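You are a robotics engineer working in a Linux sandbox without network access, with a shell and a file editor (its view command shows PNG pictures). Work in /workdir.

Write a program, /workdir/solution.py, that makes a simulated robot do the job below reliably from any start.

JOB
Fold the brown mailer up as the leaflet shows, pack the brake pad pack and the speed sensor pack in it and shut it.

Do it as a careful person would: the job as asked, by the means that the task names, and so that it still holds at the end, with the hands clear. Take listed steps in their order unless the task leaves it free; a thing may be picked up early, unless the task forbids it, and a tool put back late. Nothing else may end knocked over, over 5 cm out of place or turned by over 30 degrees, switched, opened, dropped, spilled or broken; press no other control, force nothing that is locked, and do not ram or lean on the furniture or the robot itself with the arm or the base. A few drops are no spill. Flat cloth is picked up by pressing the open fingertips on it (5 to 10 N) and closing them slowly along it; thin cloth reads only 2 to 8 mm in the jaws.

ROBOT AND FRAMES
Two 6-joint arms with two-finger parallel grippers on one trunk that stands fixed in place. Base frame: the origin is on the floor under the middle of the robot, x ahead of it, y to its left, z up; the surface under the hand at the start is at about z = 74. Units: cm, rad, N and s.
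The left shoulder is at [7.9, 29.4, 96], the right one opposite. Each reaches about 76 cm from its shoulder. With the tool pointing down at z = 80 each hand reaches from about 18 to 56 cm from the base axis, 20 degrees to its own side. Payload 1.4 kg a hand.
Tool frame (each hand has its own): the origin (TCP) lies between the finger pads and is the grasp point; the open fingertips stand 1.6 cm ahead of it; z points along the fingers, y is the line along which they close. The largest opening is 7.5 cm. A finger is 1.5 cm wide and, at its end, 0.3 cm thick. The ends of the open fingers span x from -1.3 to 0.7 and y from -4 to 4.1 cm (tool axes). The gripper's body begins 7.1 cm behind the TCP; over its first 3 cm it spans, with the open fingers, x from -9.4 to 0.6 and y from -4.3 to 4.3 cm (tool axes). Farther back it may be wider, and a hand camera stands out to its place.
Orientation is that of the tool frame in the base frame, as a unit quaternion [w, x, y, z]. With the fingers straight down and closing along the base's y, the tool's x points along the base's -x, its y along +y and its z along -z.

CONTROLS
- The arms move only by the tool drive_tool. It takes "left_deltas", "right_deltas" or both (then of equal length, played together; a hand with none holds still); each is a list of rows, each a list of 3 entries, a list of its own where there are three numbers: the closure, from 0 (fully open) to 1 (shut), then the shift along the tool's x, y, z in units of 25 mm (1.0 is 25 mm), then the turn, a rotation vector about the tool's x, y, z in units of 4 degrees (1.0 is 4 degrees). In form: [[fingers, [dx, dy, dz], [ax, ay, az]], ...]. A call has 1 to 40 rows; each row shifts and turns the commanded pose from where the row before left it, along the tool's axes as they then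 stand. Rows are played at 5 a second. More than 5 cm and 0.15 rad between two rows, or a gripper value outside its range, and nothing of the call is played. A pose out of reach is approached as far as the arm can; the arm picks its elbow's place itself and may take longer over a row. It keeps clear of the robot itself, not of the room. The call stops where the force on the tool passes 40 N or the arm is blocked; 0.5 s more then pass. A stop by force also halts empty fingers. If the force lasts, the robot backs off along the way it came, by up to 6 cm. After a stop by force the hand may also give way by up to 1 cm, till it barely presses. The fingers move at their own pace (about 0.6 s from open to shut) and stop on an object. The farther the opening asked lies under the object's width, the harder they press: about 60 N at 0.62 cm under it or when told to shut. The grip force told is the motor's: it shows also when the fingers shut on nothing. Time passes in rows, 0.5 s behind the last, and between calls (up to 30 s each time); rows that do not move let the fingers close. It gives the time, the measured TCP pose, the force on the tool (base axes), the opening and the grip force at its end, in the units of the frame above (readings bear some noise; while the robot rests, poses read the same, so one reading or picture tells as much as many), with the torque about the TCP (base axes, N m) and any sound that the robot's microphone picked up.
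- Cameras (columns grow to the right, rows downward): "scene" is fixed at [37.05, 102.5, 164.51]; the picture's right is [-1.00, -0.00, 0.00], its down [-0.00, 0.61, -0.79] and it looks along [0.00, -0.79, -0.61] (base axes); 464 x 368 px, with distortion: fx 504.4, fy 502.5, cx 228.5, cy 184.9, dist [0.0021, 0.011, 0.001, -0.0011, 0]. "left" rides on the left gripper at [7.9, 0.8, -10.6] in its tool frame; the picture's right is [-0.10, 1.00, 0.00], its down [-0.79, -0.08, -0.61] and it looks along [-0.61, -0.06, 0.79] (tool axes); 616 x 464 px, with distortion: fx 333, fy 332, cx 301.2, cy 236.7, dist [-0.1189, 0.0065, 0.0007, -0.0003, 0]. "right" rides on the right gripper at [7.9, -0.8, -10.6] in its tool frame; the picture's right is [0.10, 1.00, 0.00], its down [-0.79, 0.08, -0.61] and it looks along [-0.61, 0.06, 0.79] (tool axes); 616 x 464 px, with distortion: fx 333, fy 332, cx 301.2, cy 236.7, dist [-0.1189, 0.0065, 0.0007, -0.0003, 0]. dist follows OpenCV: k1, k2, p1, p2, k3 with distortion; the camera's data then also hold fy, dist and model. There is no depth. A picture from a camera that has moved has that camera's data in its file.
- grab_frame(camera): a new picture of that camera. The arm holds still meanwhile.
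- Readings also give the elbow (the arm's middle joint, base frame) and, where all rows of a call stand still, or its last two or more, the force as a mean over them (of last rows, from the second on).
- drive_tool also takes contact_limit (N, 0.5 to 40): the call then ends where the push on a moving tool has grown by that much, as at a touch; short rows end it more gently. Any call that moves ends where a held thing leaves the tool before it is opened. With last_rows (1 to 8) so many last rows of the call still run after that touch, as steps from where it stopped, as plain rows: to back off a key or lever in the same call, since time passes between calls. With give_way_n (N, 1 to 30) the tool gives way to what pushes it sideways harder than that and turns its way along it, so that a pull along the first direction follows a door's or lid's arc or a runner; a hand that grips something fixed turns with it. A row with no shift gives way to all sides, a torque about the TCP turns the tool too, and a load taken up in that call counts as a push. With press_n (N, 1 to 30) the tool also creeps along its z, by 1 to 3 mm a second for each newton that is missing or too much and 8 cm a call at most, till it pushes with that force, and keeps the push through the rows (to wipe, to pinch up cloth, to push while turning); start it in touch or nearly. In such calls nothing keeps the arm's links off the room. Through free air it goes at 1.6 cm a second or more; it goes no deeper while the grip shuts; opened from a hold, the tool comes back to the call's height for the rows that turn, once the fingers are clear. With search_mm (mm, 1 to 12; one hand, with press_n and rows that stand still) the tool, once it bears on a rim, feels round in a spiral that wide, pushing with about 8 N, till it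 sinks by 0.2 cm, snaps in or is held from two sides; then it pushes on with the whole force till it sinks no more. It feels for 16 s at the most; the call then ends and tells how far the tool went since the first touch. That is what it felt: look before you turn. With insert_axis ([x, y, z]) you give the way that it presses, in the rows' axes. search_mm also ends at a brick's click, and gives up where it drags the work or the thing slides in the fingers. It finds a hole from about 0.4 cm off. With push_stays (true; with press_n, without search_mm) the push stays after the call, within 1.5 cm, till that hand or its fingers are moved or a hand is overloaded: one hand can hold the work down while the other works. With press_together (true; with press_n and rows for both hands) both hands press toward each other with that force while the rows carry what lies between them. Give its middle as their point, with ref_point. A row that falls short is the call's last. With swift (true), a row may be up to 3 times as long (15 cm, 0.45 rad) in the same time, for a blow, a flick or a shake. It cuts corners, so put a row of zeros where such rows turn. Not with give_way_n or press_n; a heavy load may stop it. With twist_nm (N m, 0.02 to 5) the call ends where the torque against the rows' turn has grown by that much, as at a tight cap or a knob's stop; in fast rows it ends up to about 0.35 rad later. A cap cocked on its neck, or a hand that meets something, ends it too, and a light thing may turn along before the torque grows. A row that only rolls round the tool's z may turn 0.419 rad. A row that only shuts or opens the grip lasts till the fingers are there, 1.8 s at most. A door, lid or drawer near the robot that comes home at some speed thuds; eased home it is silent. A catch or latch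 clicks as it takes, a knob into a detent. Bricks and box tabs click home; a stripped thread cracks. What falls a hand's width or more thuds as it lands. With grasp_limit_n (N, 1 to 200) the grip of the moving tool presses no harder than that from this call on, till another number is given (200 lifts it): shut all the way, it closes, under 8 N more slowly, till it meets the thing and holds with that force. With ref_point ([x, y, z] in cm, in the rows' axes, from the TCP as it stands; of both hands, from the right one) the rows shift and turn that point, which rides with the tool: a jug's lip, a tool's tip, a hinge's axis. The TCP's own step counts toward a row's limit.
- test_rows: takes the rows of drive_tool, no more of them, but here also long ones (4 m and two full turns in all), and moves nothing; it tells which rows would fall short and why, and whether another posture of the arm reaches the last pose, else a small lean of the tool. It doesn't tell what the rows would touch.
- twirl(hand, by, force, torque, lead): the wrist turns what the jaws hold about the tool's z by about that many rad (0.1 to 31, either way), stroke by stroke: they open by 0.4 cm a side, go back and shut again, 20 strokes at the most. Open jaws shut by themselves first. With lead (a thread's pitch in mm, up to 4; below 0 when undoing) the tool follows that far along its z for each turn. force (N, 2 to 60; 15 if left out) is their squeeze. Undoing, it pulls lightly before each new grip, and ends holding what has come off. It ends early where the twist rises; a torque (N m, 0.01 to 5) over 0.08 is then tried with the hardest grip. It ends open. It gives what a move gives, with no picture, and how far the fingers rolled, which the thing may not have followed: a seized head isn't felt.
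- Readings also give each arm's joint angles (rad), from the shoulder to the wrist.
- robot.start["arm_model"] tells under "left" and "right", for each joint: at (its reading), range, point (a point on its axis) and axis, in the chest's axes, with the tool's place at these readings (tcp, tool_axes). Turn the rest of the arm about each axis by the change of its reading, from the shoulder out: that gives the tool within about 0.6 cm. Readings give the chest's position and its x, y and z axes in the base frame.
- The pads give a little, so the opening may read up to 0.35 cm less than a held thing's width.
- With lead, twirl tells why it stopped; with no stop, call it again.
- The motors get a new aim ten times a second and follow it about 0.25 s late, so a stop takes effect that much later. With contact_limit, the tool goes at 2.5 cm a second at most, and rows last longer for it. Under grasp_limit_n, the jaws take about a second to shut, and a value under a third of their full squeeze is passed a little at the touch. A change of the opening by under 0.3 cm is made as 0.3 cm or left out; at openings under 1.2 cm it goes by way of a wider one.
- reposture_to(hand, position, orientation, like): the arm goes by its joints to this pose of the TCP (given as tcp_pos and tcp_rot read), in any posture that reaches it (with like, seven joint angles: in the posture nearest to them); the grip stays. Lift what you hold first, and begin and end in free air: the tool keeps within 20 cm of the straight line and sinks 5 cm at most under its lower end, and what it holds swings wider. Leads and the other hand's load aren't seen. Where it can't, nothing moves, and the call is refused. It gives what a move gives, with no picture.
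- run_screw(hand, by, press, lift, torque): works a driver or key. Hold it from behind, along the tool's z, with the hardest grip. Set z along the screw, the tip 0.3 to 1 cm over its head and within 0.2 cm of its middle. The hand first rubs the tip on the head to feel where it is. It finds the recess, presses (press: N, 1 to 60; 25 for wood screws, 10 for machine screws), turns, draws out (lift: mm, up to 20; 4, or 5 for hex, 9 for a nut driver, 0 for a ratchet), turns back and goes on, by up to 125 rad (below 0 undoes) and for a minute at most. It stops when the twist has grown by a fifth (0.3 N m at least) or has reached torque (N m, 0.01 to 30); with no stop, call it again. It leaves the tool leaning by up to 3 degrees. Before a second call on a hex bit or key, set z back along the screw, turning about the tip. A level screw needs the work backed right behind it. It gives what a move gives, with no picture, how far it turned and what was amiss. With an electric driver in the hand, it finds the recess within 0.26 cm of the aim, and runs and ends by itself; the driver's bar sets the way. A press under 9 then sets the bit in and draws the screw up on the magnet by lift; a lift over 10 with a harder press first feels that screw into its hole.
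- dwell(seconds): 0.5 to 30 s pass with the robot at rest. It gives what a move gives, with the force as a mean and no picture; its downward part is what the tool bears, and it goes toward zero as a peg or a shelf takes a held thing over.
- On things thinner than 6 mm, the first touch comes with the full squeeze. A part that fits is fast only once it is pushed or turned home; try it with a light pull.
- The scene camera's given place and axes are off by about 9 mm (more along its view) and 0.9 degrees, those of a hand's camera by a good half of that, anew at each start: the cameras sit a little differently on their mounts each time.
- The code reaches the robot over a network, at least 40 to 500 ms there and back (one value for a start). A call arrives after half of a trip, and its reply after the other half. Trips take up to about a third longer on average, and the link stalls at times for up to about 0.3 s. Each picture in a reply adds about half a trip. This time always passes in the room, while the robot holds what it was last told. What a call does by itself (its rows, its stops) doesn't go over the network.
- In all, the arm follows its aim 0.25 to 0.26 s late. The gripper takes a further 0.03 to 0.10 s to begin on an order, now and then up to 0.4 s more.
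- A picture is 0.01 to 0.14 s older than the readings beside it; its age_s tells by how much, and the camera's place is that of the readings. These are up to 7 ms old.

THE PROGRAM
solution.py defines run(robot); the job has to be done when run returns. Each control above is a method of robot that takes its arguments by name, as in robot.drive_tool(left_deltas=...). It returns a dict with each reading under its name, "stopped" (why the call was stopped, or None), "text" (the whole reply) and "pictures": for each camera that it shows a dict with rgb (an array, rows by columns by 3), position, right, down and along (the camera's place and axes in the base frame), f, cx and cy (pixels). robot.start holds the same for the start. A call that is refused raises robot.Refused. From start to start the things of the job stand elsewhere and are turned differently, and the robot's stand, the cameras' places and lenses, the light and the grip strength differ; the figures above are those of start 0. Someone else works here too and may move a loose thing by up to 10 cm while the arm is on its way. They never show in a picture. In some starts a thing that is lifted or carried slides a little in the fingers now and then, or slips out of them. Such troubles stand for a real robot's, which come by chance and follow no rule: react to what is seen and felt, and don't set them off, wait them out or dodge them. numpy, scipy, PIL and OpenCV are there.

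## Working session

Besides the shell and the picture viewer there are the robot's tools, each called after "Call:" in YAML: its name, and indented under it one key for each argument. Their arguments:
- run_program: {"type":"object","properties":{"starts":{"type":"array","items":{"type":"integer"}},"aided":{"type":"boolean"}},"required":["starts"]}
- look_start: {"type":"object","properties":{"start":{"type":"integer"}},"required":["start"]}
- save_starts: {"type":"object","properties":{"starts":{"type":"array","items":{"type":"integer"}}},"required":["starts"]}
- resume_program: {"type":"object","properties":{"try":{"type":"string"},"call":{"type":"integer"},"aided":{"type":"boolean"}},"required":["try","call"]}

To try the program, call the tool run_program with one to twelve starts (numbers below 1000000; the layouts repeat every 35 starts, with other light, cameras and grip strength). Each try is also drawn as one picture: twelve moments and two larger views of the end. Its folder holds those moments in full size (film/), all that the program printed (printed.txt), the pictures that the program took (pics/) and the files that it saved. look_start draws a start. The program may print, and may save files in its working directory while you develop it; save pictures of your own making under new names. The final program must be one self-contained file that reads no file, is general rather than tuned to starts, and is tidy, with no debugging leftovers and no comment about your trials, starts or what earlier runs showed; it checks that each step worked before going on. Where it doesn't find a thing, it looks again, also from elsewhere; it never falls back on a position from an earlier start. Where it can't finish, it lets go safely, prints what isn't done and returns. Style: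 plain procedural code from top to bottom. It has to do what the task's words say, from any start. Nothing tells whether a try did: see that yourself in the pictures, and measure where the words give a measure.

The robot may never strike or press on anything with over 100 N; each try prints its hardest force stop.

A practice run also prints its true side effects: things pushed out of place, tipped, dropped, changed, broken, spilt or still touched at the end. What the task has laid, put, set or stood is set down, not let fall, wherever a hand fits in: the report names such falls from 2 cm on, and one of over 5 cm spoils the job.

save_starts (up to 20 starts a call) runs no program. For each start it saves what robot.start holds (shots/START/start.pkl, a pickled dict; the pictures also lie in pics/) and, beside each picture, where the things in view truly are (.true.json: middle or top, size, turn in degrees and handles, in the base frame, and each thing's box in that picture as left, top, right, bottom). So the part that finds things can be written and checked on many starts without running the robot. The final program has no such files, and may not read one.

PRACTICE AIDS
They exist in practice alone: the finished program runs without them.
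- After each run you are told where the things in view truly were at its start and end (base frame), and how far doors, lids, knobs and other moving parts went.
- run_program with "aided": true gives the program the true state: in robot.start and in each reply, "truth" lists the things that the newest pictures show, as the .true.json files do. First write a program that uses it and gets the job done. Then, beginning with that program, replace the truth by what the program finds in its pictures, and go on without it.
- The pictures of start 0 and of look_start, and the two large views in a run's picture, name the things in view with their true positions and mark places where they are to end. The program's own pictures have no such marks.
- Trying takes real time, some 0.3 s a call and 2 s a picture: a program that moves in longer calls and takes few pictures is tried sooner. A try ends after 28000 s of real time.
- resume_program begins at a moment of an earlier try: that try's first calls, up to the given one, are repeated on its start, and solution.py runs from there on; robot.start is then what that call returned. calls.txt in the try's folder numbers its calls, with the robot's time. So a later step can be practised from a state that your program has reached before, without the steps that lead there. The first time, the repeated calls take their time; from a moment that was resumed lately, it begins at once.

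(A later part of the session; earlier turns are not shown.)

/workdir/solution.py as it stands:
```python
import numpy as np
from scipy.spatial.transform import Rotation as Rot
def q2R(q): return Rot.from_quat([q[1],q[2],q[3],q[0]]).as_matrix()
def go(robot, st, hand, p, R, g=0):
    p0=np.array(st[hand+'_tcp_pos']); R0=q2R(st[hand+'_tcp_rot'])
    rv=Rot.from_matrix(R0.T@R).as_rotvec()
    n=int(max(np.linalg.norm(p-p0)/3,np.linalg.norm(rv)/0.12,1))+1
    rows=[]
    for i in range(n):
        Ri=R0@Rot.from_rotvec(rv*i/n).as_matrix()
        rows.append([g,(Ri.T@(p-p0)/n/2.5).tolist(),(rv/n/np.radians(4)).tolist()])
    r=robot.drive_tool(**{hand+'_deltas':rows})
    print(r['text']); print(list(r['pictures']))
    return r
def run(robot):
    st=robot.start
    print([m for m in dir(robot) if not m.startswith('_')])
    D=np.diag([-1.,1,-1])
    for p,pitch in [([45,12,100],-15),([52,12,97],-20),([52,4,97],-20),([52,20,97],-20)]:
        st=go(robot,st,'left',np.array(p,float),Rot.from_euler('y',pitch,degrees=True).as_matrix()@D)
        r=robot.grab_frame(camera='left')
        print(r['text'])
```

Call:
run_program:
  starts: [0]
  aided: true

```text
start 0: the program ran to its end; ended at 6 s after 8 calls; force stops 0; side effects: none; picture: runs/002_start0/film.png
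truly, at the start (base frame, cm): brown mailer middle [40.3, 8.5, 74.1], turned 168.0 degrees; brake pad pack middle [36.1, 30.3, 74.8], turned 172.0 degrees; brown mailer inside top [40.3, 8.1, 74.3], turned 168.0 degrees; speed sensor pack middle [41.0, -34.0, 74.8], turned -33.0 degrees; brown mailer lid middle [36.9, -8.1, 74.1], turned to -0.0 degrees (shut 90.0, open 0.0); brown mailer right lid wing middle [26.8, -6.1, 74.1], turned to 0.0 degrees (shut 90.0, open 0.0); brown mailer tuck flap middle [35.3, -16.0, 74.1], turned to -0.0 degrees (shut 90.0, open 0.0); brown mailer back wall middle [38.6, 0.1, 74.1], turned to -0.0 degrees (shut 90.0, open 0.0); brown mailer right front ear middle [30.8, 19.0, 74.1], turned to -0.0 degrees (shut 90.0, open 0.0); brown mailer right back ear middle [27.4, 2.5, 74.1], turned to 0.0 degrees (shut 90.0, open 0.0); brown mailer front wall middle [42.1, 16.8, 74.1], turned to 0.0 degrees (shut 90.0, open 0.0); brown mailer left lid wing middle [47.0, -10.3, 74.1], turned to 0.0 degrees (shut 90.0, open 0.0); brown mailer right outer wall middle [28.3, 10.9, 74.1], turned to -0.0 degrees (shut 90.0, open 0.0); brown mailer right wall top middle [25.2, 11.6, 74.1], turned to -0.0 degrees (shut 90.0, open 0.0); brown mailer right inner wall middle [22.1, 12.2, 74.1], turned to 0.0 degrees (shut 90.0, open 0.0); brown mailer left back ear middle [49.9, -2.1, 74.1], turned to 0.0 degrees (shut 90.0, open 0.0)
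truly, at the end (base frame, cm): brown mailer middle [40.3, 8.5, 74.1], turned 168.0 degrees; brake pad pack middle [36.1, 30.3, 74.8], turned 172.0 degrees; brown mailer inside top [40.3, 8.1, 74.3], turned 168.0 degrees; speed sensor pack middle [41.0, -34.0, 74.8], turned -33.0 degrees; brown mailer lid middle [36.9, -8.1, 74.1], turned to -0.0 degrees (shut 90.0, open 0.0); brown mailer right lid wing middle [26.8, -6.1, 74.1], turned to 0.0 degrees (shut 90.0, open 0.0); brown mailer left front ear middle [53.3, 14.4, 74.1], turned to -0.0 degrees (shut 90.0, open 0.0); brown mailer tuck flap middle [35.3, -16.0, 74.1], turned to -0.0 degrees (shut 90.0, open 0.0); brown mailer back wall middle [38.6, 0.1, 74.1], turned to -0.0 degrees (shut 90.0, open 0.0); brown mailer front wall middle [42.1, 16.8, 74.1], turned to 0.0 degrees (shut 90.0, open 0.0); brown mailer right back ear middle [27.4, 2.5, 74.1], turned to 0.0 degrees (shut 90.0, open 0.0); brown mailer left outer wall middle [52.3, 6.0, 74.1], turned to -0.0 degrees (shut 90.0, open 0.0); brown mailer left lid wing middle [47.0, -10.3, 74.1], turned to 0.0 degrees (shut 90.0, open 0.0); brown mailer left wall top middle [55.5, 5.3, 74.1], turned to 0.0 degrees (shut 90.0, open 0.0); brown mailer left inner wall middle [58.6, 4.7, 74.1], turned to 0.0 degrees (shut 90.0, open 0.0); brown mailer left back ear middle [49.9, -2.1, 74.1], turned to 0.0 degrees (shut 90.0, open 0.0)
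truly, parts that move: brown mailer lid turns from 90 (shut) to 0 (open) degrees: -0 at the start, -0 to -0 on the way, -0 at the end; brown mailer right lid wing turns from 90 (shut) to 0 (open) degrees: 0 at the start, 0 to 0 on the way, 0 at the end; brown mailer tuck flap turns from 90 (shut) to 0 (open) degrees: -0 at the start, -0 to -0 on the way, -0 at the end; brown mailer back wall turns from 90 (shut) to 0 (open) degrees: -0 at the start, -0 to -0 on the way, -0 at the end; brown mailer right front ear turns from 90 (shut) to 0 (open) degrees: -0 at the start, -0 to -0 on the way, -0 at the end; brown mailer right back ear turns from 90 (shut) to 0 (open) degrees: 0 at the start, 0 to 0 on the way, 0 at the end; brown mailer front wall turns from 90 (shut) to 0 (open) degrees: 0 at the start, 0 to 0 on the way, 0 at the end; brown mailer left lid wing turns from 90 (shut) to 0 (open) degrees: 0 at the start, 0 to 0 on the way, 0 at the end
, 0.0], [0.0, 1.0, 0.0], [0.0, 0.0, 1.0]]
[]
taken
t: 3.0
left_tcp_pos: [50.77, 12.06, 96.5]
left_tcp_rot: [0.152, -0.011, 0.988, 0.01]
left_wrist_force: [-14.0, 5.1, -5.5]
left_ft_torque: [-0.07, 0.14, 0.1]
left_opening: 7.5
left_finger_force: 0.1
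left_joint angles: [0.393, 0.82, 0.0, 0.717, 1.33, 1.707, 0.396]
left_elbow: [25.7, 21.79, 113.99]
right_tcp_pos: [32.28, -7.93, 95.17]
right_tcp_rot: [0.004, -0.009, 1.0, 0.005]
right_wrist_force: [-0.2, 0.8, 0.0]
right_ft_torque: [0.01, -0.02, -0.01]
right_opening: 7.5
right_finger_force: 0.0
right_joint angles: [0.625, 0.403, 0.0, 1.449, 1.278, 1.569, 0.607]
right_elbow: [15.99, -22.81, 120.3]
left joints allow a turn about the tool's z of: [2.443, -1.571]
chest position: [0.0, -0.0, 96.01]
chest axes: [[1.0, 0.0, 0.0], [0.0, 1.0, 0.0], [0.0, 0.0, 1.0]]
[]
taken
t: 4.3
left_tcp_pos: [52.38, 8.08, 97.22]
left_tcp_rot: [0.186, 0.006, 0.983, -0.004]
left_wrist_force: [-3.5, 2.1, 0.1]
left_ft_torque: [-0.06, -0.11, -0.11]
left_opening: 7.5
left_finger_force: 0.2
left_joint angles: [0.456, 1.035, 0.0, 0.288, 1.477, 1.723, 0.419]
left_elbow: [28.21, 19.1, 109.5]
left hand out of reach, approached as far as the arm can: row 2 (row 2: joint 4 at its end (1 is at the shoulder); short by 1.7 cm and 0.017 rad)
right_tcp_pos: [32.28, -7.94, 95.17]
right_tcp_rot: [0.004, -0.009, 1.0, 0.005]
right_wrist_force: [-0.5, 0.6, 0.5]
right_ft_torque: [0.01, 0.01, 0.0]
right_opening: 7.5
right_finger_force: 0.0
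right_joint angles: [0.625, 0.403, 0.0, 1.449, 1.278, 1.569, 0.607]
right_elbow: [15.99, -22.81, 120.3]
left joints allow a turn about the tool's z of: [0.0, 0.0]
chest position: [0.0, -0.0, 96.01]
chest axes: [[1.0, 0.0, 0.0], [0.0, 1.0, 0.0], [0.0, 0.0, 1.0]]
[]
taken
t: 5.9
left_tcp_pos: [51.28, 20.68, 95.18]
left_tcp_rot: [0.136, -0.02, 0.99, 0.03]
left_wrist_force: [14.9, -3.8, 3.7]
left_ft_torque: [0.04, 0.13, 0.12]
left_opening: 7.5
left_finger_force: 0.0
left_joint angles: [0.223, 0.719, 0.0, 0.948, 1.223, 1.695, 0.248]
left_elbow: [24.9, 25.69, 115.92]
right_tcp_pos: [32.28, -7.94, 95.17]
right_tcp_rot: [0.004, -0.009, 1.0, 0.005]
right_wrist_force: [-1.1, 0.8, 0.2]
right_ft_torque: [0.02, -0.01, 0.0]
right_opening: 7.5
right_finger_force: 0.0
right_joint angles: [0.625, 0.403, 0.0, 1.449, 1.278, 1.569, 0.607]
right_elbow: [15.99, -22.81, 120.3]
left joints allow a turn about the tool's z of: [2.269, -1.745]
chest position: [0.0, -0.0, 96.01]
chest axes: [[1.0, 0.0, 0.0], [0.0, 1.0, 0.0], [0.0, 0.0, 1.0]]
[]
taken
```

```bash
cd /workdir; ls -R runs/002_start0; cat runs/002_start0/calls.txt; head -30 runs/002_start0/printed.txt
```

```text
runs/002_start0:
calls.txt
film
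film.png
pics
printed.txt
solution.py

runs/002_start0/film:
00_0s.png
01_0s.png
02_0s.png
03_6s.png
04_6s.png
05_6s.png
06_6s.png
07_6s.png
08_6s.png
09_6s.png
10_6s.png
11_6s.png

runs/002_start0/pics:
000_left.json
000_left.png
000_right.json
000_right.png
000_scene.json
000_scene.png
002_left.json
002_left.png
004_left.json
004_left.png
006_left.json
006_left.png
009_left.json
009_left.png
1 1.6 s drive_tool
2 1.7 s grab_frame
3 3.0 s drive_tool
4 3.1 s grab_frame
5 4.3 s drive_tool
6 4.4 s grab_frame
7 5.9 s drive_tool
8 6.0 s grab_frame
['Refused', 'start']
t: 1.6
left_tcp_pos: [45.17, 11.97, 100.52]
left_tcp_rot: [0.142, 0.007, 0.99, -0.015]
left_wrist_force: [-10.1, 5.5, -6.4]
left_ft_torque: [-0.11, -0.1, -0.13]
left_opening: 7.5
left_finger_force: 0.1
left_joint angles: [0.426, 0.565, 0.0, 0.983, 1.319, 1.658, 0.4]
left_elbow: [20.71, 23.29, 118.29]
right_tcp_pos: [32.28, -7.93, 95.17]
right_tcp_rot: [0.004, -0.009, 1.0, 0.005]
right_wrist_force: [-0.5, 0.7, 0.0]
right_ft_torque: [-0.03, 0.03, -0.03]
right_opening: 7.5
right_finger_force: 0.1
right_joint angles: [0.625, 0.403, 0.0, 1.449, 1.278, 1.569, 0.607]
right_elbow: [15.99, -22.81, 120.3]
left joints allow a turn about the tool's z of: [2.618, -1.571]
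chest position: [0.0, -0.0, 96.01]
chest axes: [[1.0, 0.0, 0.0], [0.0, 1.0, 0.0], [0.0, 0.0, 1.0]]
[]
taken
t: 3.0
left_tcp_pos: [50.77, 12.06, 96.5]
left_tcp_rot: [0.152, -0.011, 0.988, 0.01]
left_wrist_force: [-14.0, 5.1, -5.5]
left_ft_torque: [-0.07, 0.14, 0.1]
left_opening: 7.5
left_finger_force: 0.1
```

View /workdir/runs/002_start0/film.png

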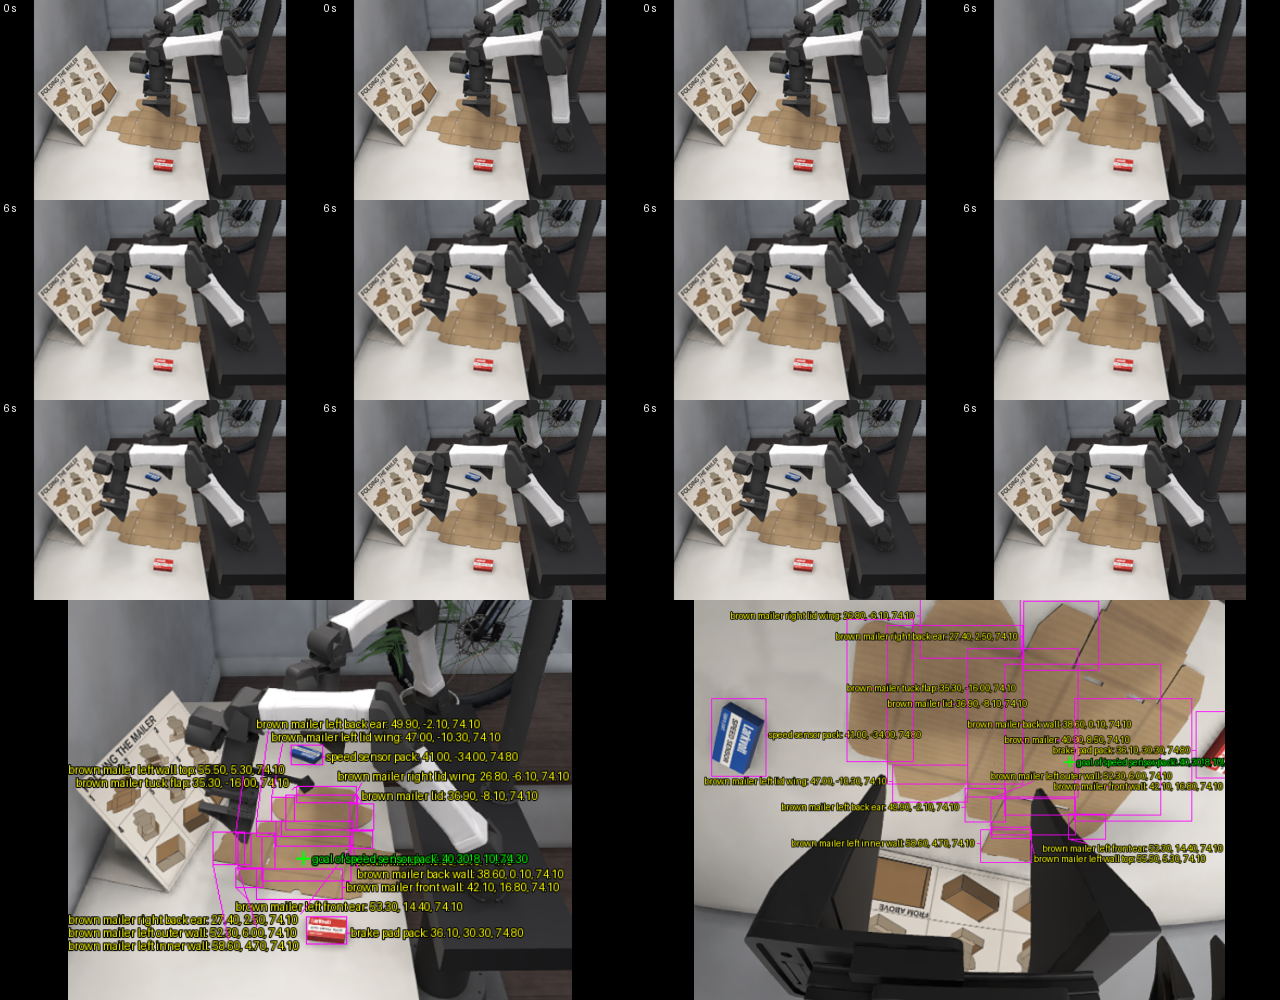

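```bash
cd /workdir; python3 -c "
from PIL import Image
M=Image.new('RGB',(1848,1392))
for i,n in enumerate(['002','004','006','009']):
    M.paste(Image.open(f'runs/002_start0/pics/{n}_left.png').rotate(180).resize((924,696),Image.LANCZOS),((i%2)*924,(i//2)*696))
M.save('v/a.png')
"
```

```text
(no output)
```

View /workdir/v/a.png

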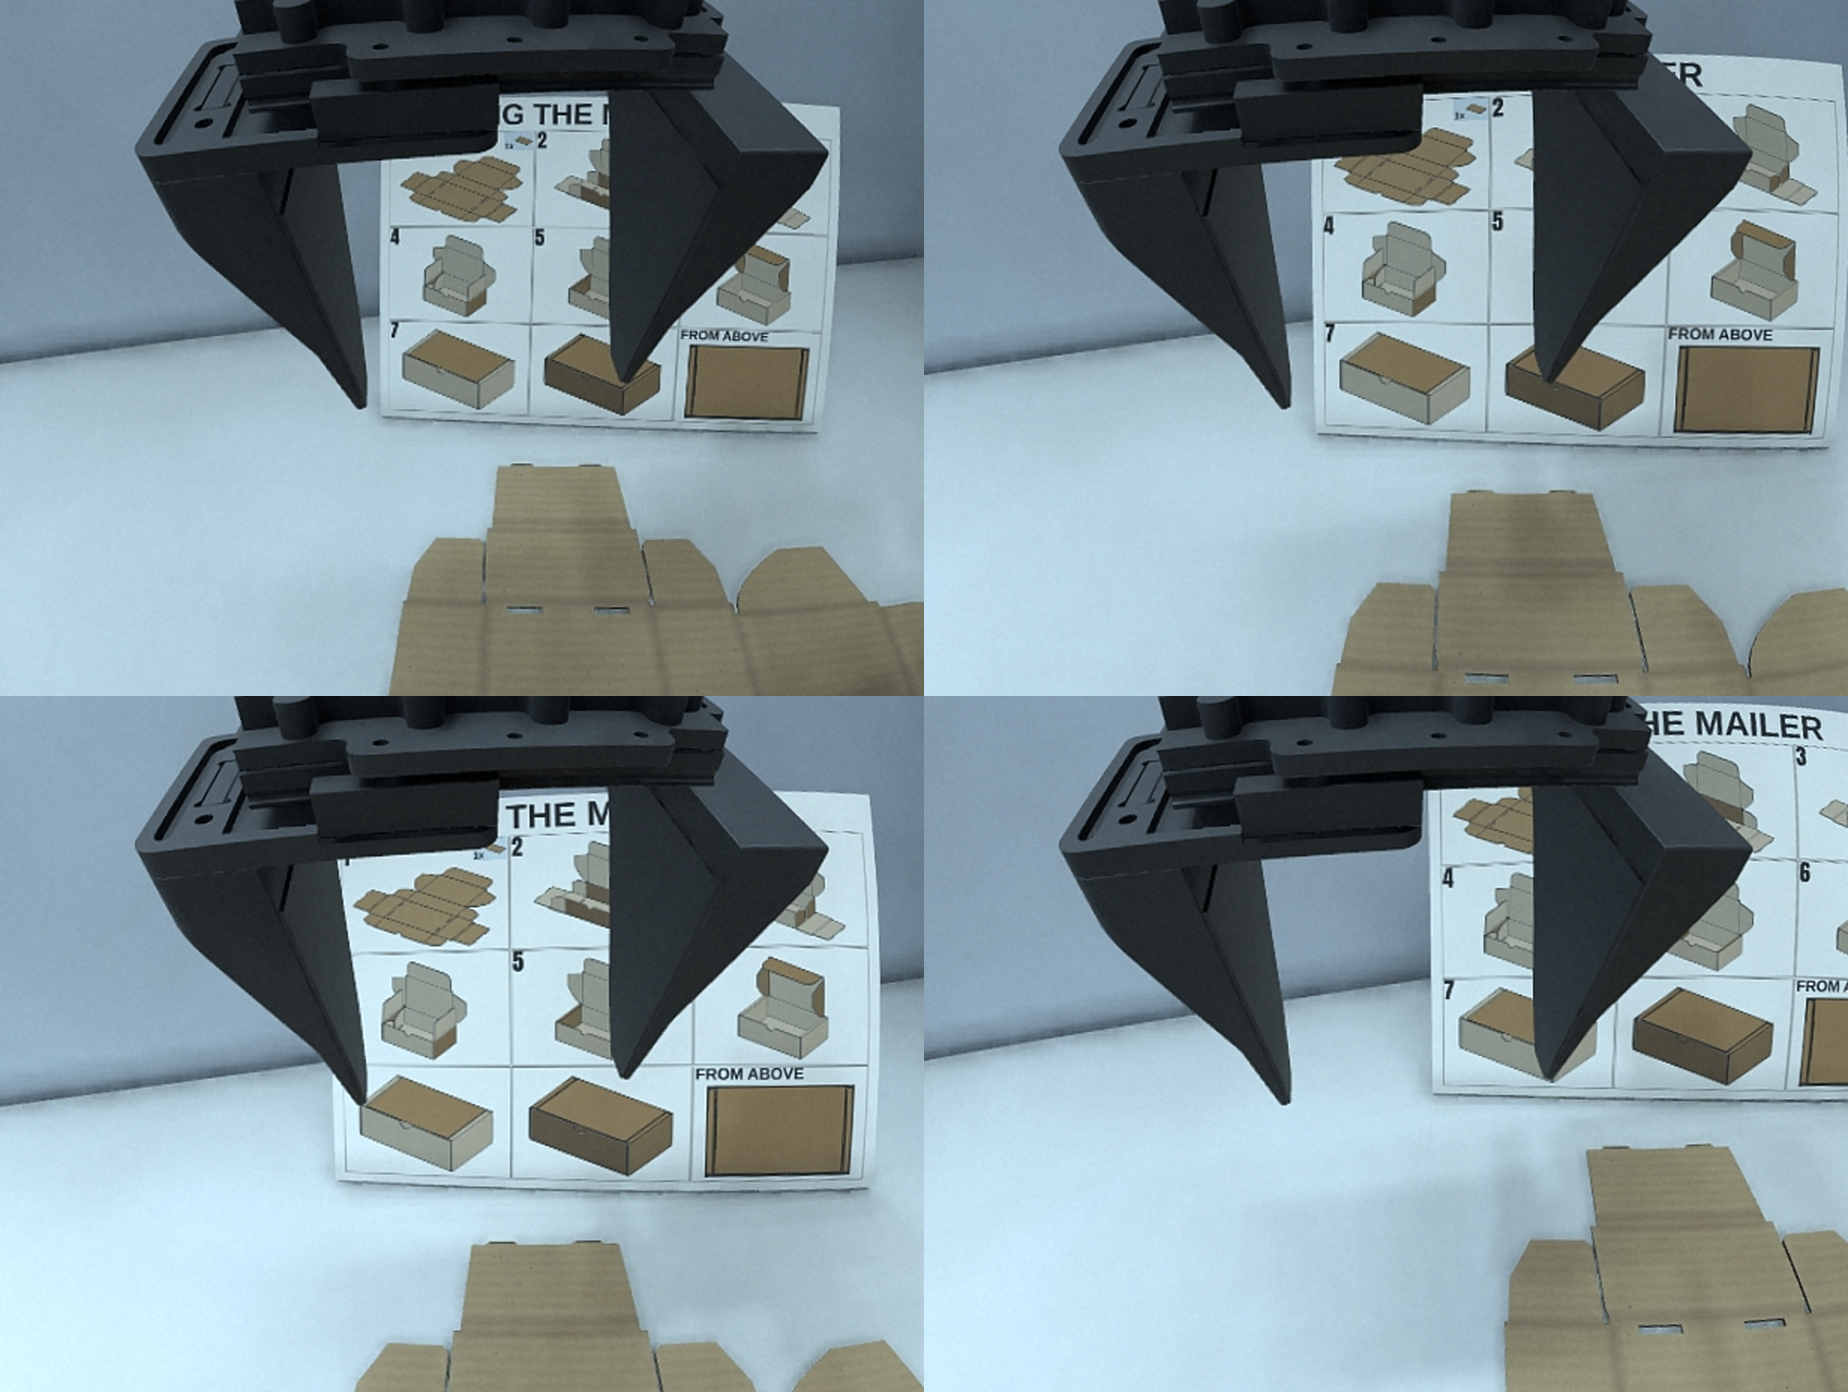

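```bash
cd /workdir; pip list 2>/dev/null | head -40; which gcc g++ cc; python3 --version; python3 -c "
import pickle,json,numpy as np
np.set_printoptions(precision=2,suppress=True,linewidth=200)
for i in range(20):
    s=pickle.load(open(f'shots/{i}/start.pkl','rb'))
    print(i,s['left_tcp_pos'],s['right_tcp_pos'],s['chest position'],s['arm_model']['left']['point'][0],s['arm_model']['right']['point'][0], s['pictures']['scene']['position'],s['pictures']['scene']['f'],s['pictures']['scene']['rgb'].shape,s['pictures']['left']['f'],s['pictures']['left']['rgb'].shape,s['pictures']['left']['dist'][0])
"

```

```text
Python 3.13.15
0 [34.05, 20.62, 97.41] [32.28, -7.96, 95.17] [0.0, -0.0, 96.01] [6.0, 30.0, -4.09] [6.0, -30.0, -4.09] [ 37.05 102.5  164.51] 504.4 (368, 464, 3) 333.0 (464, 616, 3) -0.1189
1 [26.66, 5.03, 100.47] [32.81, -22.67, 99.34] [0.02, -0.0, 95.99] [6.0, 30.0, -4.09] [6.0, -30.0, -4.09] [  51.41 -115.41  148.45] 504.4 (368, 464, 3) 333.0 (464, 616, 3) -0.1189
2 [32.07, 10.46, 95.11] [36.06, -16.58, 95.1] [0.0, 0.0, 96.0] [6.0, 30.0, -4.09] [6.0, -30.0, -4.09] [ 19.28 -95.19 170.59] 504.4 (368, 464, 3) 333.0 (464, 616, 3) -0.1189
3 [27.04, 45.01, 98.68] [30.82, -12.56, 95.14] [-0.0, -0.01, 96.01] [6.0, 30.0, -4.09] [6.0, -30.0, -4.09] [ -0.74 -67.33 135.66] 449.2 (368, 464, 3) 333.0 (464, 616, 3) -0.1189
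4 [31.35, 34.47, 94.95] [29.42, -39.02, 98.08] [-0.01, -0.0, 95.99] [6.0, 30.0, -4.09] [6.0, -30.0, -4.09] [ 69.84  39.5  161.52] 504.4 (368, 464, 3) 333.0 (464, 616, 3) -0.1189
5 [32.12, 8.36, 95.3] [35.38, -17.36, 95.11] [-0.01, -0.01, 96.0] [6.0, 30.0, -4.09] [6.0, -30.0, -4.09] [  8.49  86.6  163.87] 504.4 (368, 464, 3) 333.0 (464, 616, 3) -0.1189
6 [29.31, 41.25, 94.85] [26.57, -58.18, 95.04] [0.0, -0.0, 96.01] [6.0, 30.0, -4.09] [6.0, -30.0, -4.09] [  4.01  37.07 166.78] 500.2 (368, 464, 3) 333.0 (464, 616, 3) -0.1189
7 [27.52, -0.83, 95.36] [26.05, -34.36, 94.82] [-0.01, 0.0, 95.99] [6.0, 30.0, -4.09] [6.0, -30.0, -4.09] [-31.47 -83.62 168.  ] 504.4 (368, 464, 3) 333.0 (464, 616, 3) -0.1189
8 [26.55, 45.95, 99.14] [35.37, -17.42, 95.12] [-0.0, -0.0, 96.01] [6.0, 30.0, -4.09] [6.0, -30.0, -4.09] [ 35.53 -13.19 184.79] 271.0 (368, 464, 3) 333.0 (464, 616, 3) -0.1189
9 [29.83, 15.07, 100.15] [32.21, -8.37, 95.18] [-0.01, 0.01, 95.99] [6.0, 30.0, -4.09] [6.0, -30.0, -4.09] [ 12.26  73.21 135.72] 487.2 (368, 464, 3) 333.0 (464, 616, 3) -0.1189
10 [25.59, 9.39, 100.01] [29.38, -55.96, 95.24] [-0.0, -0.01, 95.99] [6.0, 30.0, -4.09] [6.0, -30.0, -4.09] [ 18.23  64.95 140.15] 396.5 (368, 464, 3) 333.0 (464, 616, 3) -0.1189
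11 [28.77, 41.89, 99.83] [37.81, -31.58, 95.0] [0.01, 0.02, 96.02] [6.0, 30.0, -4.09] [6.0, -30.0, -4.09] [ 30.94  19.06 177.22] 459.1 (368, 464, 3) 333.0 (464, 616, 3) -0.1189
12 [34.7, 49.13, 95.38] [30.33, -55.13, 95.3] [0.01, 0.02, 96.0] [6.0, 30.0, -4.09] [6.0, -30.0, -4.09] [ 21.62  -2.15 186.49] 325.1 (368, 464, 3) 333.0 (464, 616, 3) -0.1189
13 [32.2, 37.09, 97.62] [26.67, 4.37, 95.35] [-0.0, 0.02, 95.98] [6.0, 30.0, -4.09] [6.0, -30.0, -4.09] [-55.73  57.16 185.57] 504.4 (368, 464, 3) 333.0 (464, 616, 3) -0.1189
14 [34.88, 19.2, 95.12] [27.04, -4.95, 97.87] [-0.0, -0.01, 96.0] [6.0, 30.0, -4.09] [6.0, -30.0, -4.09] [ 40.74 -49.22 158.19] 422.0 (368, 464, 3) 333.0 (464, 616, 3) -0.1189
15 [31.43, 34.73, 95.22] [32.62, -34.29, 101.81] [-0.01, -0.01, 96.01] [6.0, 30.0, -4.09] [6.0, -30.0, -4.09] [ 55.22  60.81 143.02] 504.4 (368, 464, 3) 333.0 (464, 616, 3) -0.1189
16 [34.67, 50.05, 95.35] [34.16, -20.03, 95.0] [0.01, 0.01, 95.99] [6.0, 30.0, -4.09] [6.0, -30.0, -4.09] [  3.36 -70.24 144.07] 504.4 (368, 464, 3) 333.0 (464, 616, 3) -0.1189
17 [26.14, 46.66, 99.29] [36.22, -15.75, 95.09] [-0.01, 0.01, 95.99] [6.0, 30.0, -4.09] [6.0, -30.0, -4.09] [ -51.29 -143.61  223.8 ] 504.4 (368, 464, 3) 333.0 (464, 616, 3) -0.1189
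18 [31.35, 24.2, 101.07] [32.15, -7.74, 95.22] [0.01, 0.0, 96.01] [6.0, 30.0, -4.09] [6.0, -30.0, -4.09] [ 19.36  83.48 140.7 ] 431.9 (368, 464, 3) 333.0 (464, 616, 3) -0.1189
19 [34.63, 19.22, 95.16] [31.49, -11.33, 95.06] [-0.02, 0.01, 95.99] [6.0, 30.0, -4.09] [6.0, -30.0, -4.09] [ 32.67  49.41 161.67] 391.7 (368, 464, 3) 333.0 (464, 616, 3) -0.1189which: no gcc in (/usr/local/sbin:/usr/local/bin:/usr/sbin:/usr/bin:/sbin:/bin)
which: no g++ in (/usr/local/sbin:/usr/local/bin:/usr/sbin:/usr/bin:/sbin:/bin)
which: no cc in (/usr/local/sbin:/usr/local/bin:/usr/sbin:/usr/bin:/sbin:/bin)
```

```bash
cd /workdir; python3 -c "
import json,numpy as np,collections
np.set_printoptions(precision=2,suppress=True,linewidth=200)
acc=collections.defaultdict(list)
for i in range(20):
  for cam in ['scene','left','right']:
    d=json.load(open(f'shots/{i}/pics/000_{cam}.true.json'))['things']
    T={t['name']:t for t in d}
    if 'brown mailer' not in T: continue
    m=T['brown mailer'];c=np.array(m['centre']);a=np.radians(m['yaw'])
    for nm,s in (('brown mailer lid',1),('brown mailer tuck flap',1)):
        if nm in T:
            v=np.array(T[nm]['centre'])-c; a=np.arctan2(v[1],v[0])-np.pi/2
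    R=np.array([[np.cos(a),np.sin(a),0],[-np.sin(a),np.cos(a),0],[0,0,1]])
    for n,t in T.items():
        if 'pivot' in t:
            acc[n].append(np.r_[R@(np.array(t['centre'])-c),R@(np.array(t['pivot'])-c),R@np.array(t['axis']),R@(np.array(t.get('handles',[c])[0])-c)])
        elif n=='leaflet': print(i,t)
for n in sorted(acc): print(n[13:].ljust(18),len(acc[n]),np.mean(acc[n],0),np.std(acc[n],0).max().round(2))
"

```

```text
17 {'name': 'leaflet', 'centre': [71.5, -17.5, 87.3], 'size': [42.0, 19.3, 26.5], 'yaw': -98.0, 'tilt': 0, 'foot_top_z': [74.0, 100.5], 'box': [275, 132, 363, 241]}
17 {'name': 'leaflet', 'centre': [71.5, -17.5, 87.3], 'size': [42.0, 19.3, 26.5], 'yaw': -98.0, 'tilt': 0, 'foot_top_z': [74.0, 100.5], 'box': [-55, 298, 119, 496]}
17 {'name': 'leaflet', 'centre': [71.5, -17.5, 87.3], 'size': [42.0, 19.3, 26.5], 'yaw': -98.0, 'tilt': 0, 'foot_top_z': [74.0, 100.5], 'box': [29, 252, 413, 527]}
back wall          54 [0.   8.56 0.   0.   5.66 0.   1.   0.   0.   0.   0.   0.  ] 0.04
front wall         51 [-0.02 -8.52  0.   -0.01 -5.64  0.   -1.   -0.    0.    0.    0.    0.  ] 0.06
left back ear      45 [-11.48   8.44   0.    -8.99   8.63   0.     0.     1.     0.   -13.44   8.04   0.  ] 0.05
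left front ear     39 [-11.5   -8.4    0.    -8.99  -8.6    0.    -0.     1.     0.   -13.45  -8.01   0.  ] 0.06
left inner wall    33 [-18.65   0.02   0.   -15.81   0.02   0.    -0.     1.     0.   -20.74   0.01   0.  ] 0.09
left lid wing      33 [-10.31  17.04   0.    -8.18  16.78   0.    -0.     1.     0.   -12.28  18.21   0.  ] 0.04
left outer wall    42 [-12.26   0.01   0.    -9.34   0.     0.     0.     1.     0.     0.     0.     0.  ] 0.06
left wall top      36 [-15.5    0.02   0.   -15.12   0.02   0.     0.     1.     0.     0.     0.     0.  ] 0.08
lid                39 [ 0.   16.93  0.    0.01 11.45  0.    1.    0.    0.    0.    0.    0.  ] 0.04
right back ear     48 [11.48  8.42  0.    8.98  8.61  0.   -0.   -1.    0.   13.43  8.02  0.  ] 0.04
right front ear    42 [11.47 -8.43  0.    9.   -8.63  0.    0.   -1.    0.   13.43 -8.04  0.  ] 0.06
right inner wall   39 [18.63 -0.01  0.   15.8  -0.01  0.    0.   -1.    0.   20.73 -0.02  0.  ] 0.05
right lid wing     39 [10.32 17.03  0.    8.2  16.78  0.    0.   -1.    0.   12.31 18.21  0.  ] 0.04
right outer wall   54 [12.24 -0.01  0.    9.32 -0.01  0.    0.   -1.    0.    0.    0.    0.  ] 0.04
right wall top     39 [15.48 -0.01  0.   15.12  0.01  0.    0.   -1.    0.    0.    0.    0.  ] 0.05
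tuck flap          33 [ 0.   24.97  0.    0.01 22.43  0.    1.    0.    0.    0.01 26.73  0.  ] 0.05
```

```bash
cd /workdir; cat > lib0.py <<'EOF'
import numpy as np, pickle, os, time
from scipy.spatial.transform import Rotation as Rot
np.set_printoptions(precision=2,suppress=True,linewidth=200)
def q2R(q): return Rot.from_quat([q[1],q[2],q[3],q[0]]).as_matrix()
DOWN=np.diag([-1.,1,-1])
def E(seq,*a): return Rot.from_euler(seq,a if len(a)>1 else a[0],degrees=True).as_matrix()
class W: pass
def init(robot):
    W.robot=robot; W.st=robot.start; W.cmd={}; W.g={}; W.log=[]
    for h in ('left','right'):
        W.cmd[h]=meas(h); W.g[h]=1-W.st[h+'_opening']/7.5
def meas(h): return np.array(W.st[h+'_tcp_pos']),q2R(W.st[h+'_tcp_rot'])
def rows_to(p0,R0,p,R,g,v=3,w=0.12,n=None):
    rv=Rot.from_matrix(R0.T@R).as_rotvec()
    n=n or int(max(np.linalg.norm(p-p0)/v,np.linalg.norm(rv)/w,0))+1
    return [[g,((R0@Rot.from_rotvec(rv*i/n).as_matrix()).T@(p-p0)/n/2.5).tolist(),(rv/n/np.radians(4)).tolist()] for i in range(n)]
def drive(**k):
    W.st=W.robot.drive_tool(**k); return W.st
def go(h,p,R,g=None,v=3,w=0.12,frm='meas',**k):
    p=np.array(p,float)
    if g is not None: W.g[h]=g
    p0,R0=meas(h) if frm=='meas' else W.cmd[h]
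    drive(**{h+'_deltas':rows_to(p0,R0,p,R,W.g[h],v,w)},**k)
    W.cmd[h]=(p,R)
    rep(h)
def rep(h,tag=''):
    p,R=meas(h); pc,Rc=W.cmd[h]
    print(tag,h,'t',W.st['t'],'p',p,'err',p-pc,'rot',np.degrees(Rot.from_matrix(R@Rc.T).as_rotvec()),'F',W.st[h+'_wrist_force'],'op',W.st[h+'_opening'],W.st['stopped'] or '',[l for l in W.st['text'].split('\n') if 'reach' in l or 'sound' in l])
def grab(c):
    r=W.robot.grab_frame(camera=c); W.log.append((c,dict(W.st),r)); return r
def save(): pickle.dump(W.log,open('log.pkl','wb'))
EOF
cat > exp.py <<'EOF'
def run(robot):
    init(robot); print(os.getcwd(), os.path.exists('/workdir/lib0.py'))
    h='left'
    go(h,[36,22,92],DOWN,0)
    for i in range(3):
        drive(left_deltas=[[0,[0,0,0],[0,0,0]]]*2); rep(h,'zero')
    for i in range(6):
        go(h,W.cmd[h][0]+[0.2,0,0],DOWN,frm='cmd')
    for i in range(6):
        go(h,W.cmd[h][0]+[-0.2,0,0],DOWN,frm='cmd')
    for i in range(6):
        go(h,W.cmd[h][0]+[0,0,-0.2],DOWN,frm='cmd')
    for i in range(4):
        go(h,W.cmd[h][0]+[0,2,0],DOWN,frm='cmd')
    for i in range(4):
        go(h,W.cmd[h][0]+[0,-2,0],DOWN,frm='cmd')
    for i in range(4):
        go(h,W.cmd[h][0],DOWN,frm='meas')
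    go('right',[30,-25,98],DOWN,0)
    go(h,[50,14,98],E('z',-10)@E('y',-40)@DOWN,0); 
    r=grab(h); print(r.keys()); print(r['text'])
    go(h,[56,10,94],E('z',-15)@E('y',-65)@DOWN,1); grab(h)
    go(h,[56,8,90],E('z',-20)@E('y',-75)@DOWN,1); grab(h)
    go(h,[58,2,95],E('z',-20)@E('y',-75)@DOWN,1); grab(h)
    save()
EOF
cat lib0.py exp.py > solution.py
```

```text
(no output)
```

Call:
run_program:
  starts: [0]
  aided: true

```text
start 0: the program ran to its end; ended at 38 s after 43 calls; force stops 0; side effects: none; picture: runs/003_start0/film.png
truly, at the start (base frame, cm): brown mailer middle [40.3, 8.5, 74.1], turned 168.0 degrees; brake pad pack middle [36.1, 30.3, 74.8], turned 172.0 degrees; brown mailer inside top [40.3, 8.1, 74.3], turned 168.0 degrees; speed sensor pack middle [41.0, -34.0, 74.8], turned -33.0 degrees; brown mailer lid middle [36.9, -8.1, 74.1], turned to -0.0 degrees (shut 90.0, open 0.0); brown mailer right lid wing middle [26.8, -6.1, 74.1], turned to 0.0 degrees (shut 90.0, open 0.0); brown mailer tuck flap middle [35.3, -16.0, 74.1], turned to -0.0 degrees (shut 90.0, open 0.0); brown mailer back wall middle [38.6, 0.1, 74.1], turned to -0.0 degrees (shut 90.0, open 0.0); brown mailer right front ear middle [30.8, 19.0, 74.1], turned to -0.0 degrees (shut 90.0, open 0.0); brown mailer right back ear middle [27.4, 2.5, 74.1], turned to 0.0 degrees (shut 90.0, open 0.0); brown mailer front wall middle [42.1, 16.8, 74.1], turned to 0.0 degrees (shut 90.0, open 0.0); brown mailer left lid wing middle [47.0, -10.3, 74.1], turned to 0.0 degrees (shut 90.0, open 0.0); brown mailer right outer wall middle [28.3, 10.9, 74.1], turned to -0.0 degrees (shut 90.0, open 0.0); brown mailer right wall top middle [25.2,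 11.6, 74.1], turned to -0.0 degrees (shut 90.0, open 0.0); brown mailer right inner wall middle [22.1, 12.2, 74.1], turned to 0.0 degrees (shut 90.0, open 0.0); brown mailer left back ear middle [49.9, -2.1, 74.1], turned to 0.0 degrees (shut 90.0, open 0.0)
truly, at the end (base frame, cm): brown mailer middle [40.3, 8.5, 74.1], turned 168.0 degrees; brake pad pack middle [36.1, 30.3, 74.8], turned 172.0 degrees; brown mailer inside top [40.3, 8.1, 74.3], turned 168.0 degrees; speed sensor pack middle [41.0, -34.0, 74.8], turned -33.0 degrees; brown mailer left inner wall middle [58.6, 4.7, 74.1], turned to 0.0 degrees (shut 90.0, open 0.0); brown mailer left wall top middle [55.5, 5.3, 74.1], turned to 0.0 degrees (shut 90.0, open 0.0); leaflet middle [74.3, -3.5, 87.3], turned -105.0 degrees; brown mailer left outer wall middle [52.3, 6.0, 74.1], turned to -0.0 degrees (shut 90.0, open 0.0); brown mailer left back ear middle [49.9, -2.1, 74.1], turned to 0.0 degrees (shut 90.0, open 0.0); brown mailer left front ear middle [53.3, 14.4, 74.1], turned to -0.0 degrees (shut 90.0, open 0.0); brown mailer left lid wing middle [47.0, -10.3, 74.1], turned to 0.0 degrees (shut 90.0, open 0.0); brown mailer tuck flap middle [35.3, -16.0, 74.1], turned to -0.0 degrees (shut 90.0, open 0.0); brown mailer back wall middle [38.6, 0.1, 74.1], turned to -0.0 degrees (shut 90.0, open 0.0); brown mailer lid middle [36.9, -8.1, 74.1], turned to -0.0 degrees (shut 90.0, open 0.0); brown mailer front wall middle [42.1, 16.8, 74.1], turned to 0.0 degrees (shut 90.0, open 0.0); brown mailer right lid wing middle [26.8, -6.1, 74.1], turned to 0.0 degrees (shut 90.0, open 0.0)
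truly, parts that move: brown mailer lid turns from 90 (shut) to 0 (open) degrees: -0 at the start, -0 to -0 on the way, -0 at the end; brown mailer right lid wing turns from 90 (shut) to 0 (open) degrees: 0 at the start, 0 to 0 on the way, 0 at the end; brown mailer tuck flap turns from 90 (shut) to 0 (open) degrees: -0 at the start, -0 to -0 on the way, -0 at the end; brown mailer back wall turns from 90 (shut) to 0 (open) degrees: -0 at the start, -0 to -0 on the way, -0 at the end; brown mailer right front ear turns from 90 (shut) to 0 (open) degrees: -0 at the start, -0 to -0 on the way, -0 at the end; brown mailer right back ear turns from 90 (shut) to 0 (open) degrees: 0 at the start, 0 to 0 on the way, 0 at the end; brown mailer front wall turns from 90 (shut) to 0 (open) degrees: 0 at the start, 0 to 0 on the way, 0 at the end; brown mailer left lid wing turns from 90 (shut) to 0 (open) degrees: 0 at the start, 0 to 0 on the way, 0 at the end
91.42] err [-0.17  0.14 -0.18] rot [1.03 1.49 0.46] F [7.6, -2.5, 2.5] op 7.5  []
 left t 16.8 p [35.92 22.15 91.31] err [-0.08  0.15 -0.09] rot [0.92 1.15 0.46] F [6.7, -2.4, 2.7] op 7.5  []
 left t 17.6 p [35.92 22.17 91.16] err [-0.08  0.17 -0.04] rot [0.92 1.15 0.46] F [6.7, -1.8, 2.5] op 7.5  []
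 left t 18.4 p [35.89 22.19 90.95] err [-0.11  0.19 -0.05] rot [0.92 1.15 0.57] F [6.2, -2.0, 1.1] op 7.5  []
 left t 19.3 p [35.94 22.18 90.92] err [-0.06  0.18  0.12] rot [0.8  1.03 0.57] F [5.7, -1.4, 1.9] op 7.5  []
 left t 20.1 p [35.81 23.99 90.43] err [-0.19 -0.01 -0.37] rot [0.92 1.83 1.15] F [8.0, -2.0, 2.2] op 7.5  []
 left t 20.9 p [35.95 25.96 90.4 ] err [-0.05 -0.04 -0.4 ] rot [1.03 2.06 1.26] F [9.9, -2.1, 1.5] op 7.5  []
 left t 21.8 p [35.77 27.96 90.44] err [-0.23 -0.04 -0.36] rot [0.92 2.06 1.26] F [10.0, -1.2, 1.1] op 7.5  []
 left t 22.6 p [35.83 30.03 90.46] err [-0.17  0.03 -0.34] rot [0.8  2.06 1.37] F [9.0, -0.1, 1.1] op 7.5  []
 left t 23.5 p [35.79 28.56 90.46] err [-0.21  0.56 -0.34] rot [ 0.8   2.06 -0.8 ] F [8.6, 0.9, 0.5] op 7.5  []
 left t 24.3 p [35.74 26.51 90.41] err [-0.26  0.51 -0.39] rot [ 0.8   1.83 -1.15] F [7.9, -0.5, 1.4] op 7.5  []
 left t 25.1 p [35.45 24.4  90.42] err [-0.55  0.4  -0.38] rot [ 0.8   1.72 -1.15] F [0.4, 0.1, -0.3] op 7.5  []
 left t 26.0 p [35.1  22.64 90.41] err [-0.9   0.64 -0.39] rot [ 0.92  1.72 -1.03] F [-5.2, 0.9, -2.1] op 7.5  []
 left t 26.8 p [35.99 22.1  90.99] err [-0.01  0.1   0.19] rot [ 0.34 -0.11  0.34] F [-5.4, 2.6, -1.6] op 7.5  []
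 left t 27.6 p [36.16 21.99 90.98] err [ 0.16 -0.01  0.18] rot [ 0.11 -0.34  0.57] F [-2.1, 1.0, 0.4] op 7.5  []
 left t 28.7 p [36.25 21.83 90.94] err [ 0.25 -0.17  0.14] rot [-0.34 -0.57  0.46] F [-2.8, 1.9, 0.6] op 7.5  []
 left t 29.5 p [36.25 21.84 90.94] err [ 0.25 -0.16  0.14] rot [-0.34 -0.57  0.46] F [-3.3, 0.7, 0.4] op 7.5  []
 right t 31.4 p [ 31.1  -24.91  97.74] err [ 1.1   0.09 -0.26] rot [-0.11 -0.92 -1.49] F [7.9, 1.4, 2.9] op 7.5  []
 left t 33.2 p [48.93 13.84 95.75] err [-1.07 -0.16 -2.25] rot [-0.29  4.72 -0.16] F [-1.4, 1.8, -3.4] op 7.5  []
dict_keys(['stopped', 'text', 'taken', 'truth', 'pictures'])
taken
 left t 35.0 p [57.1   9.8  97.28] err [ 1.1  -0.2   3.28] rot [-1.07 -2.98 -0.42] F [1.6, 0.3, 3.9] op 0.0  []
 left t 36.4 p [56.73  8.45 89.56] err [ 0.73  0.45 -0.44] rot [1.01 0.48 1.4 ] F [1.5, 0.3, 4.4] op 0.0  []
 left t 37.9 p [57.49  1.25 95.17] err [-0.51 -0.75  0.17] rot [-0.79 -3.92 -2.63] F [-3.4, 3.2, -1.7] op 0.0  []
```

```bash
cd /workdir; head -22 runs/003_start0/printed.txt; ls runs/003_start0 runs/003_start0/pics; cat > mos.py <<'EOF'
import sys,glob
from PIL import Image,ImageDraw
# usage: mos.py cols width files...
cols=int(sys.argv[1]); w=int(sys.argv[2]); fs=sys.argv[3:]
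h=int(w*464/616)
M=Image.new('RGB',(cols*w,h*((len(fs)+cols-1)//cols)))
for i,f in enumerate(fs):
    im=Image.open(f).convert('RGB')
    if 'left.png' in f or 'right.png' in f: im=im.rotate(180)
    im=im.resize((w,h),Image.LANCZOS); ImageDraw.Draw(im).text((3,3),f.split('/')[-1],fill=(255,255,0))
    M.paste(im,((i%cols)*w,(i//cols)*h))
M.save('/workdir/v/a.png')
EOF
python3 mos.py 2 900 $(ls runs/003_start0/pics/*left.png | tail -3)
```

```text
/workdir/runs/003_start0 True
 left t 1.0 p [35.6  21.85 92.78] err [-0.4  -0.15  0.78] rot [0.69 0.34 0.8 ] F [0.6, -1.6, 2.9] op 7.5  []
zero left t 2.0 p [35.9  21.8  92.71] err [-0.1  -0.2   0.71] rot [ 0.46 -0.34  0.57] F [-2.0, -0.5, 1.8] op 7.5  []
zero left t 3.1 p [35.91 21.82 92.7 ] err [-0.09 -0.18  0.7 ] rot [ 0.46 -0.34  0.57] F [-3.3, -1.0, 2.0] op 7.5  []
zero left t 4.1 p [35.91 21.82 92.7 ] err [-0.09 -0.18  0.7 ] rot [ 0.46 -0.34  0.57] F [-2.3, -2.0, 2.1] op 7.5  []
 left t 5.0 p [35.92 21.92 92.55] err [-0.28 -0.08  0.55] rot [ 0.57 -0.11  0.57] F [-5.5, -0.4, 0.2] op 7.5  []
 left t 5.8 p [35.88 21.91 92.33] err [-0.52 -0.09  0.33] rot [0.69 0.34 0.57] F [-7.3, 1.4, -0.8] op 7.5  []
 left t 6.6 p [35.86 22.   92.13] err [-0.74  0.    0.13] rot [0.8  0.69 0.57] F [-9.3, 1.3, -2.1] op 7.5  []
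 left t 7.5 p [36.14 22.07 92.13] err [-0.66  0.07  0.13] rot [0.69 0.46 0.69] F [-9.0, 1.1, -2.5] op 7.5  []
 left t 8.3 p [36.45 22.01 92.26] err [-0.55  0.01  0.26] rot [0.69 0.11 0.57] F [-9.4, 1.2, -3.0] op 7.5  []
 left t 9.2 p [36.7  22.02 92.23] err [-0.5   0.02  0.23] rot [0.57 0.   0.57] F [-10.1, 0.9, -2.8] op 7.5  []
 left t 10.1 p [36.72 22.01 92.23] err [-0.28  0.01  0.23] rot [0.57 0.   0.57] F [-6.1, -0.1, -1.4] op 7.5  []
 left t 10.9 p [36.73 22.01 92.23] err [-0.07  0.01  0.23] rot [0.57 0.   0.57] F [-0.3, -0.7, 0.6] op 7.5  []
 left t 11.8 p [36.73 22.01 92.24] err [0.13 0.01 0.24] rot [ 0.57 -0.11  0.57] F [3.2, -1.4, 2.5] op 7.5  []
 left t 12.6 p [36.71 21.98 92.24] err [ 0.31 -0.02  0.24] rot [0.57 0.   0.46] F [3.9, -1.8, 2.5] op 7.5  []
 left t 13.4 p [36.25 22.11 91.94] err [ 0.05  0.11 -0.06] rot [0.8  0.8  0.57] F [6.1, -2.4, 1.1] op 7.5  []
 left t 14.3 p [35.96 22.16 91.73] err [-0.04  0.16 -0.27] rot [0.92 1.37 0.46] F [7.9, -1.8, 1.8] op 7.5  []
 left t 15.1 p [35.88 22.14 91.58] err [-0.12  0.14 -0.22] rot [1.03 1.49 0.46] F [8.3, -1.7, 2.2] op 7.5  []
 left t 15.9 p [35.83 22.14 91.42] err [-0.17  0.14 -0.18] rot [1.03 1.49 0.46] F [7.6, -2.5, 2.5] op 7.5  []
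 left t 16.8 p [35.92 22.15 91.31] err [-0.08  0.15 -0.09] rot [0.92 1.15 0.46] F [6.7, -2.4, 2.7] op 7.5  []
 left t 17.6 p [35.92 22.17 91.16] err [-0.08  0.17 -0.04] rot [0.92 1.15 0.46] F [6.7, -1.8, 2.5] op 7.5  []
 left t 18.4 p [35.89 22.19 90.95] err [-0.11  0.19 -0.05] rot [0.92 1.15 0.57] F [6.2, -2.0, 1.1] op 7.5  []
runs/003_start0:
calls.txt
film
film.png
log.pkl
pics
printed.txt
solution.py

runs/003_start0/pics:
000_left.json
000_left.png
000_right.json
000_right.png
000_scene.json
000_scene.png
043_left.json
043_left.png
045_left.json
045_left.png
047_left.json
047_left.png
049_left.json
049_left.png
```

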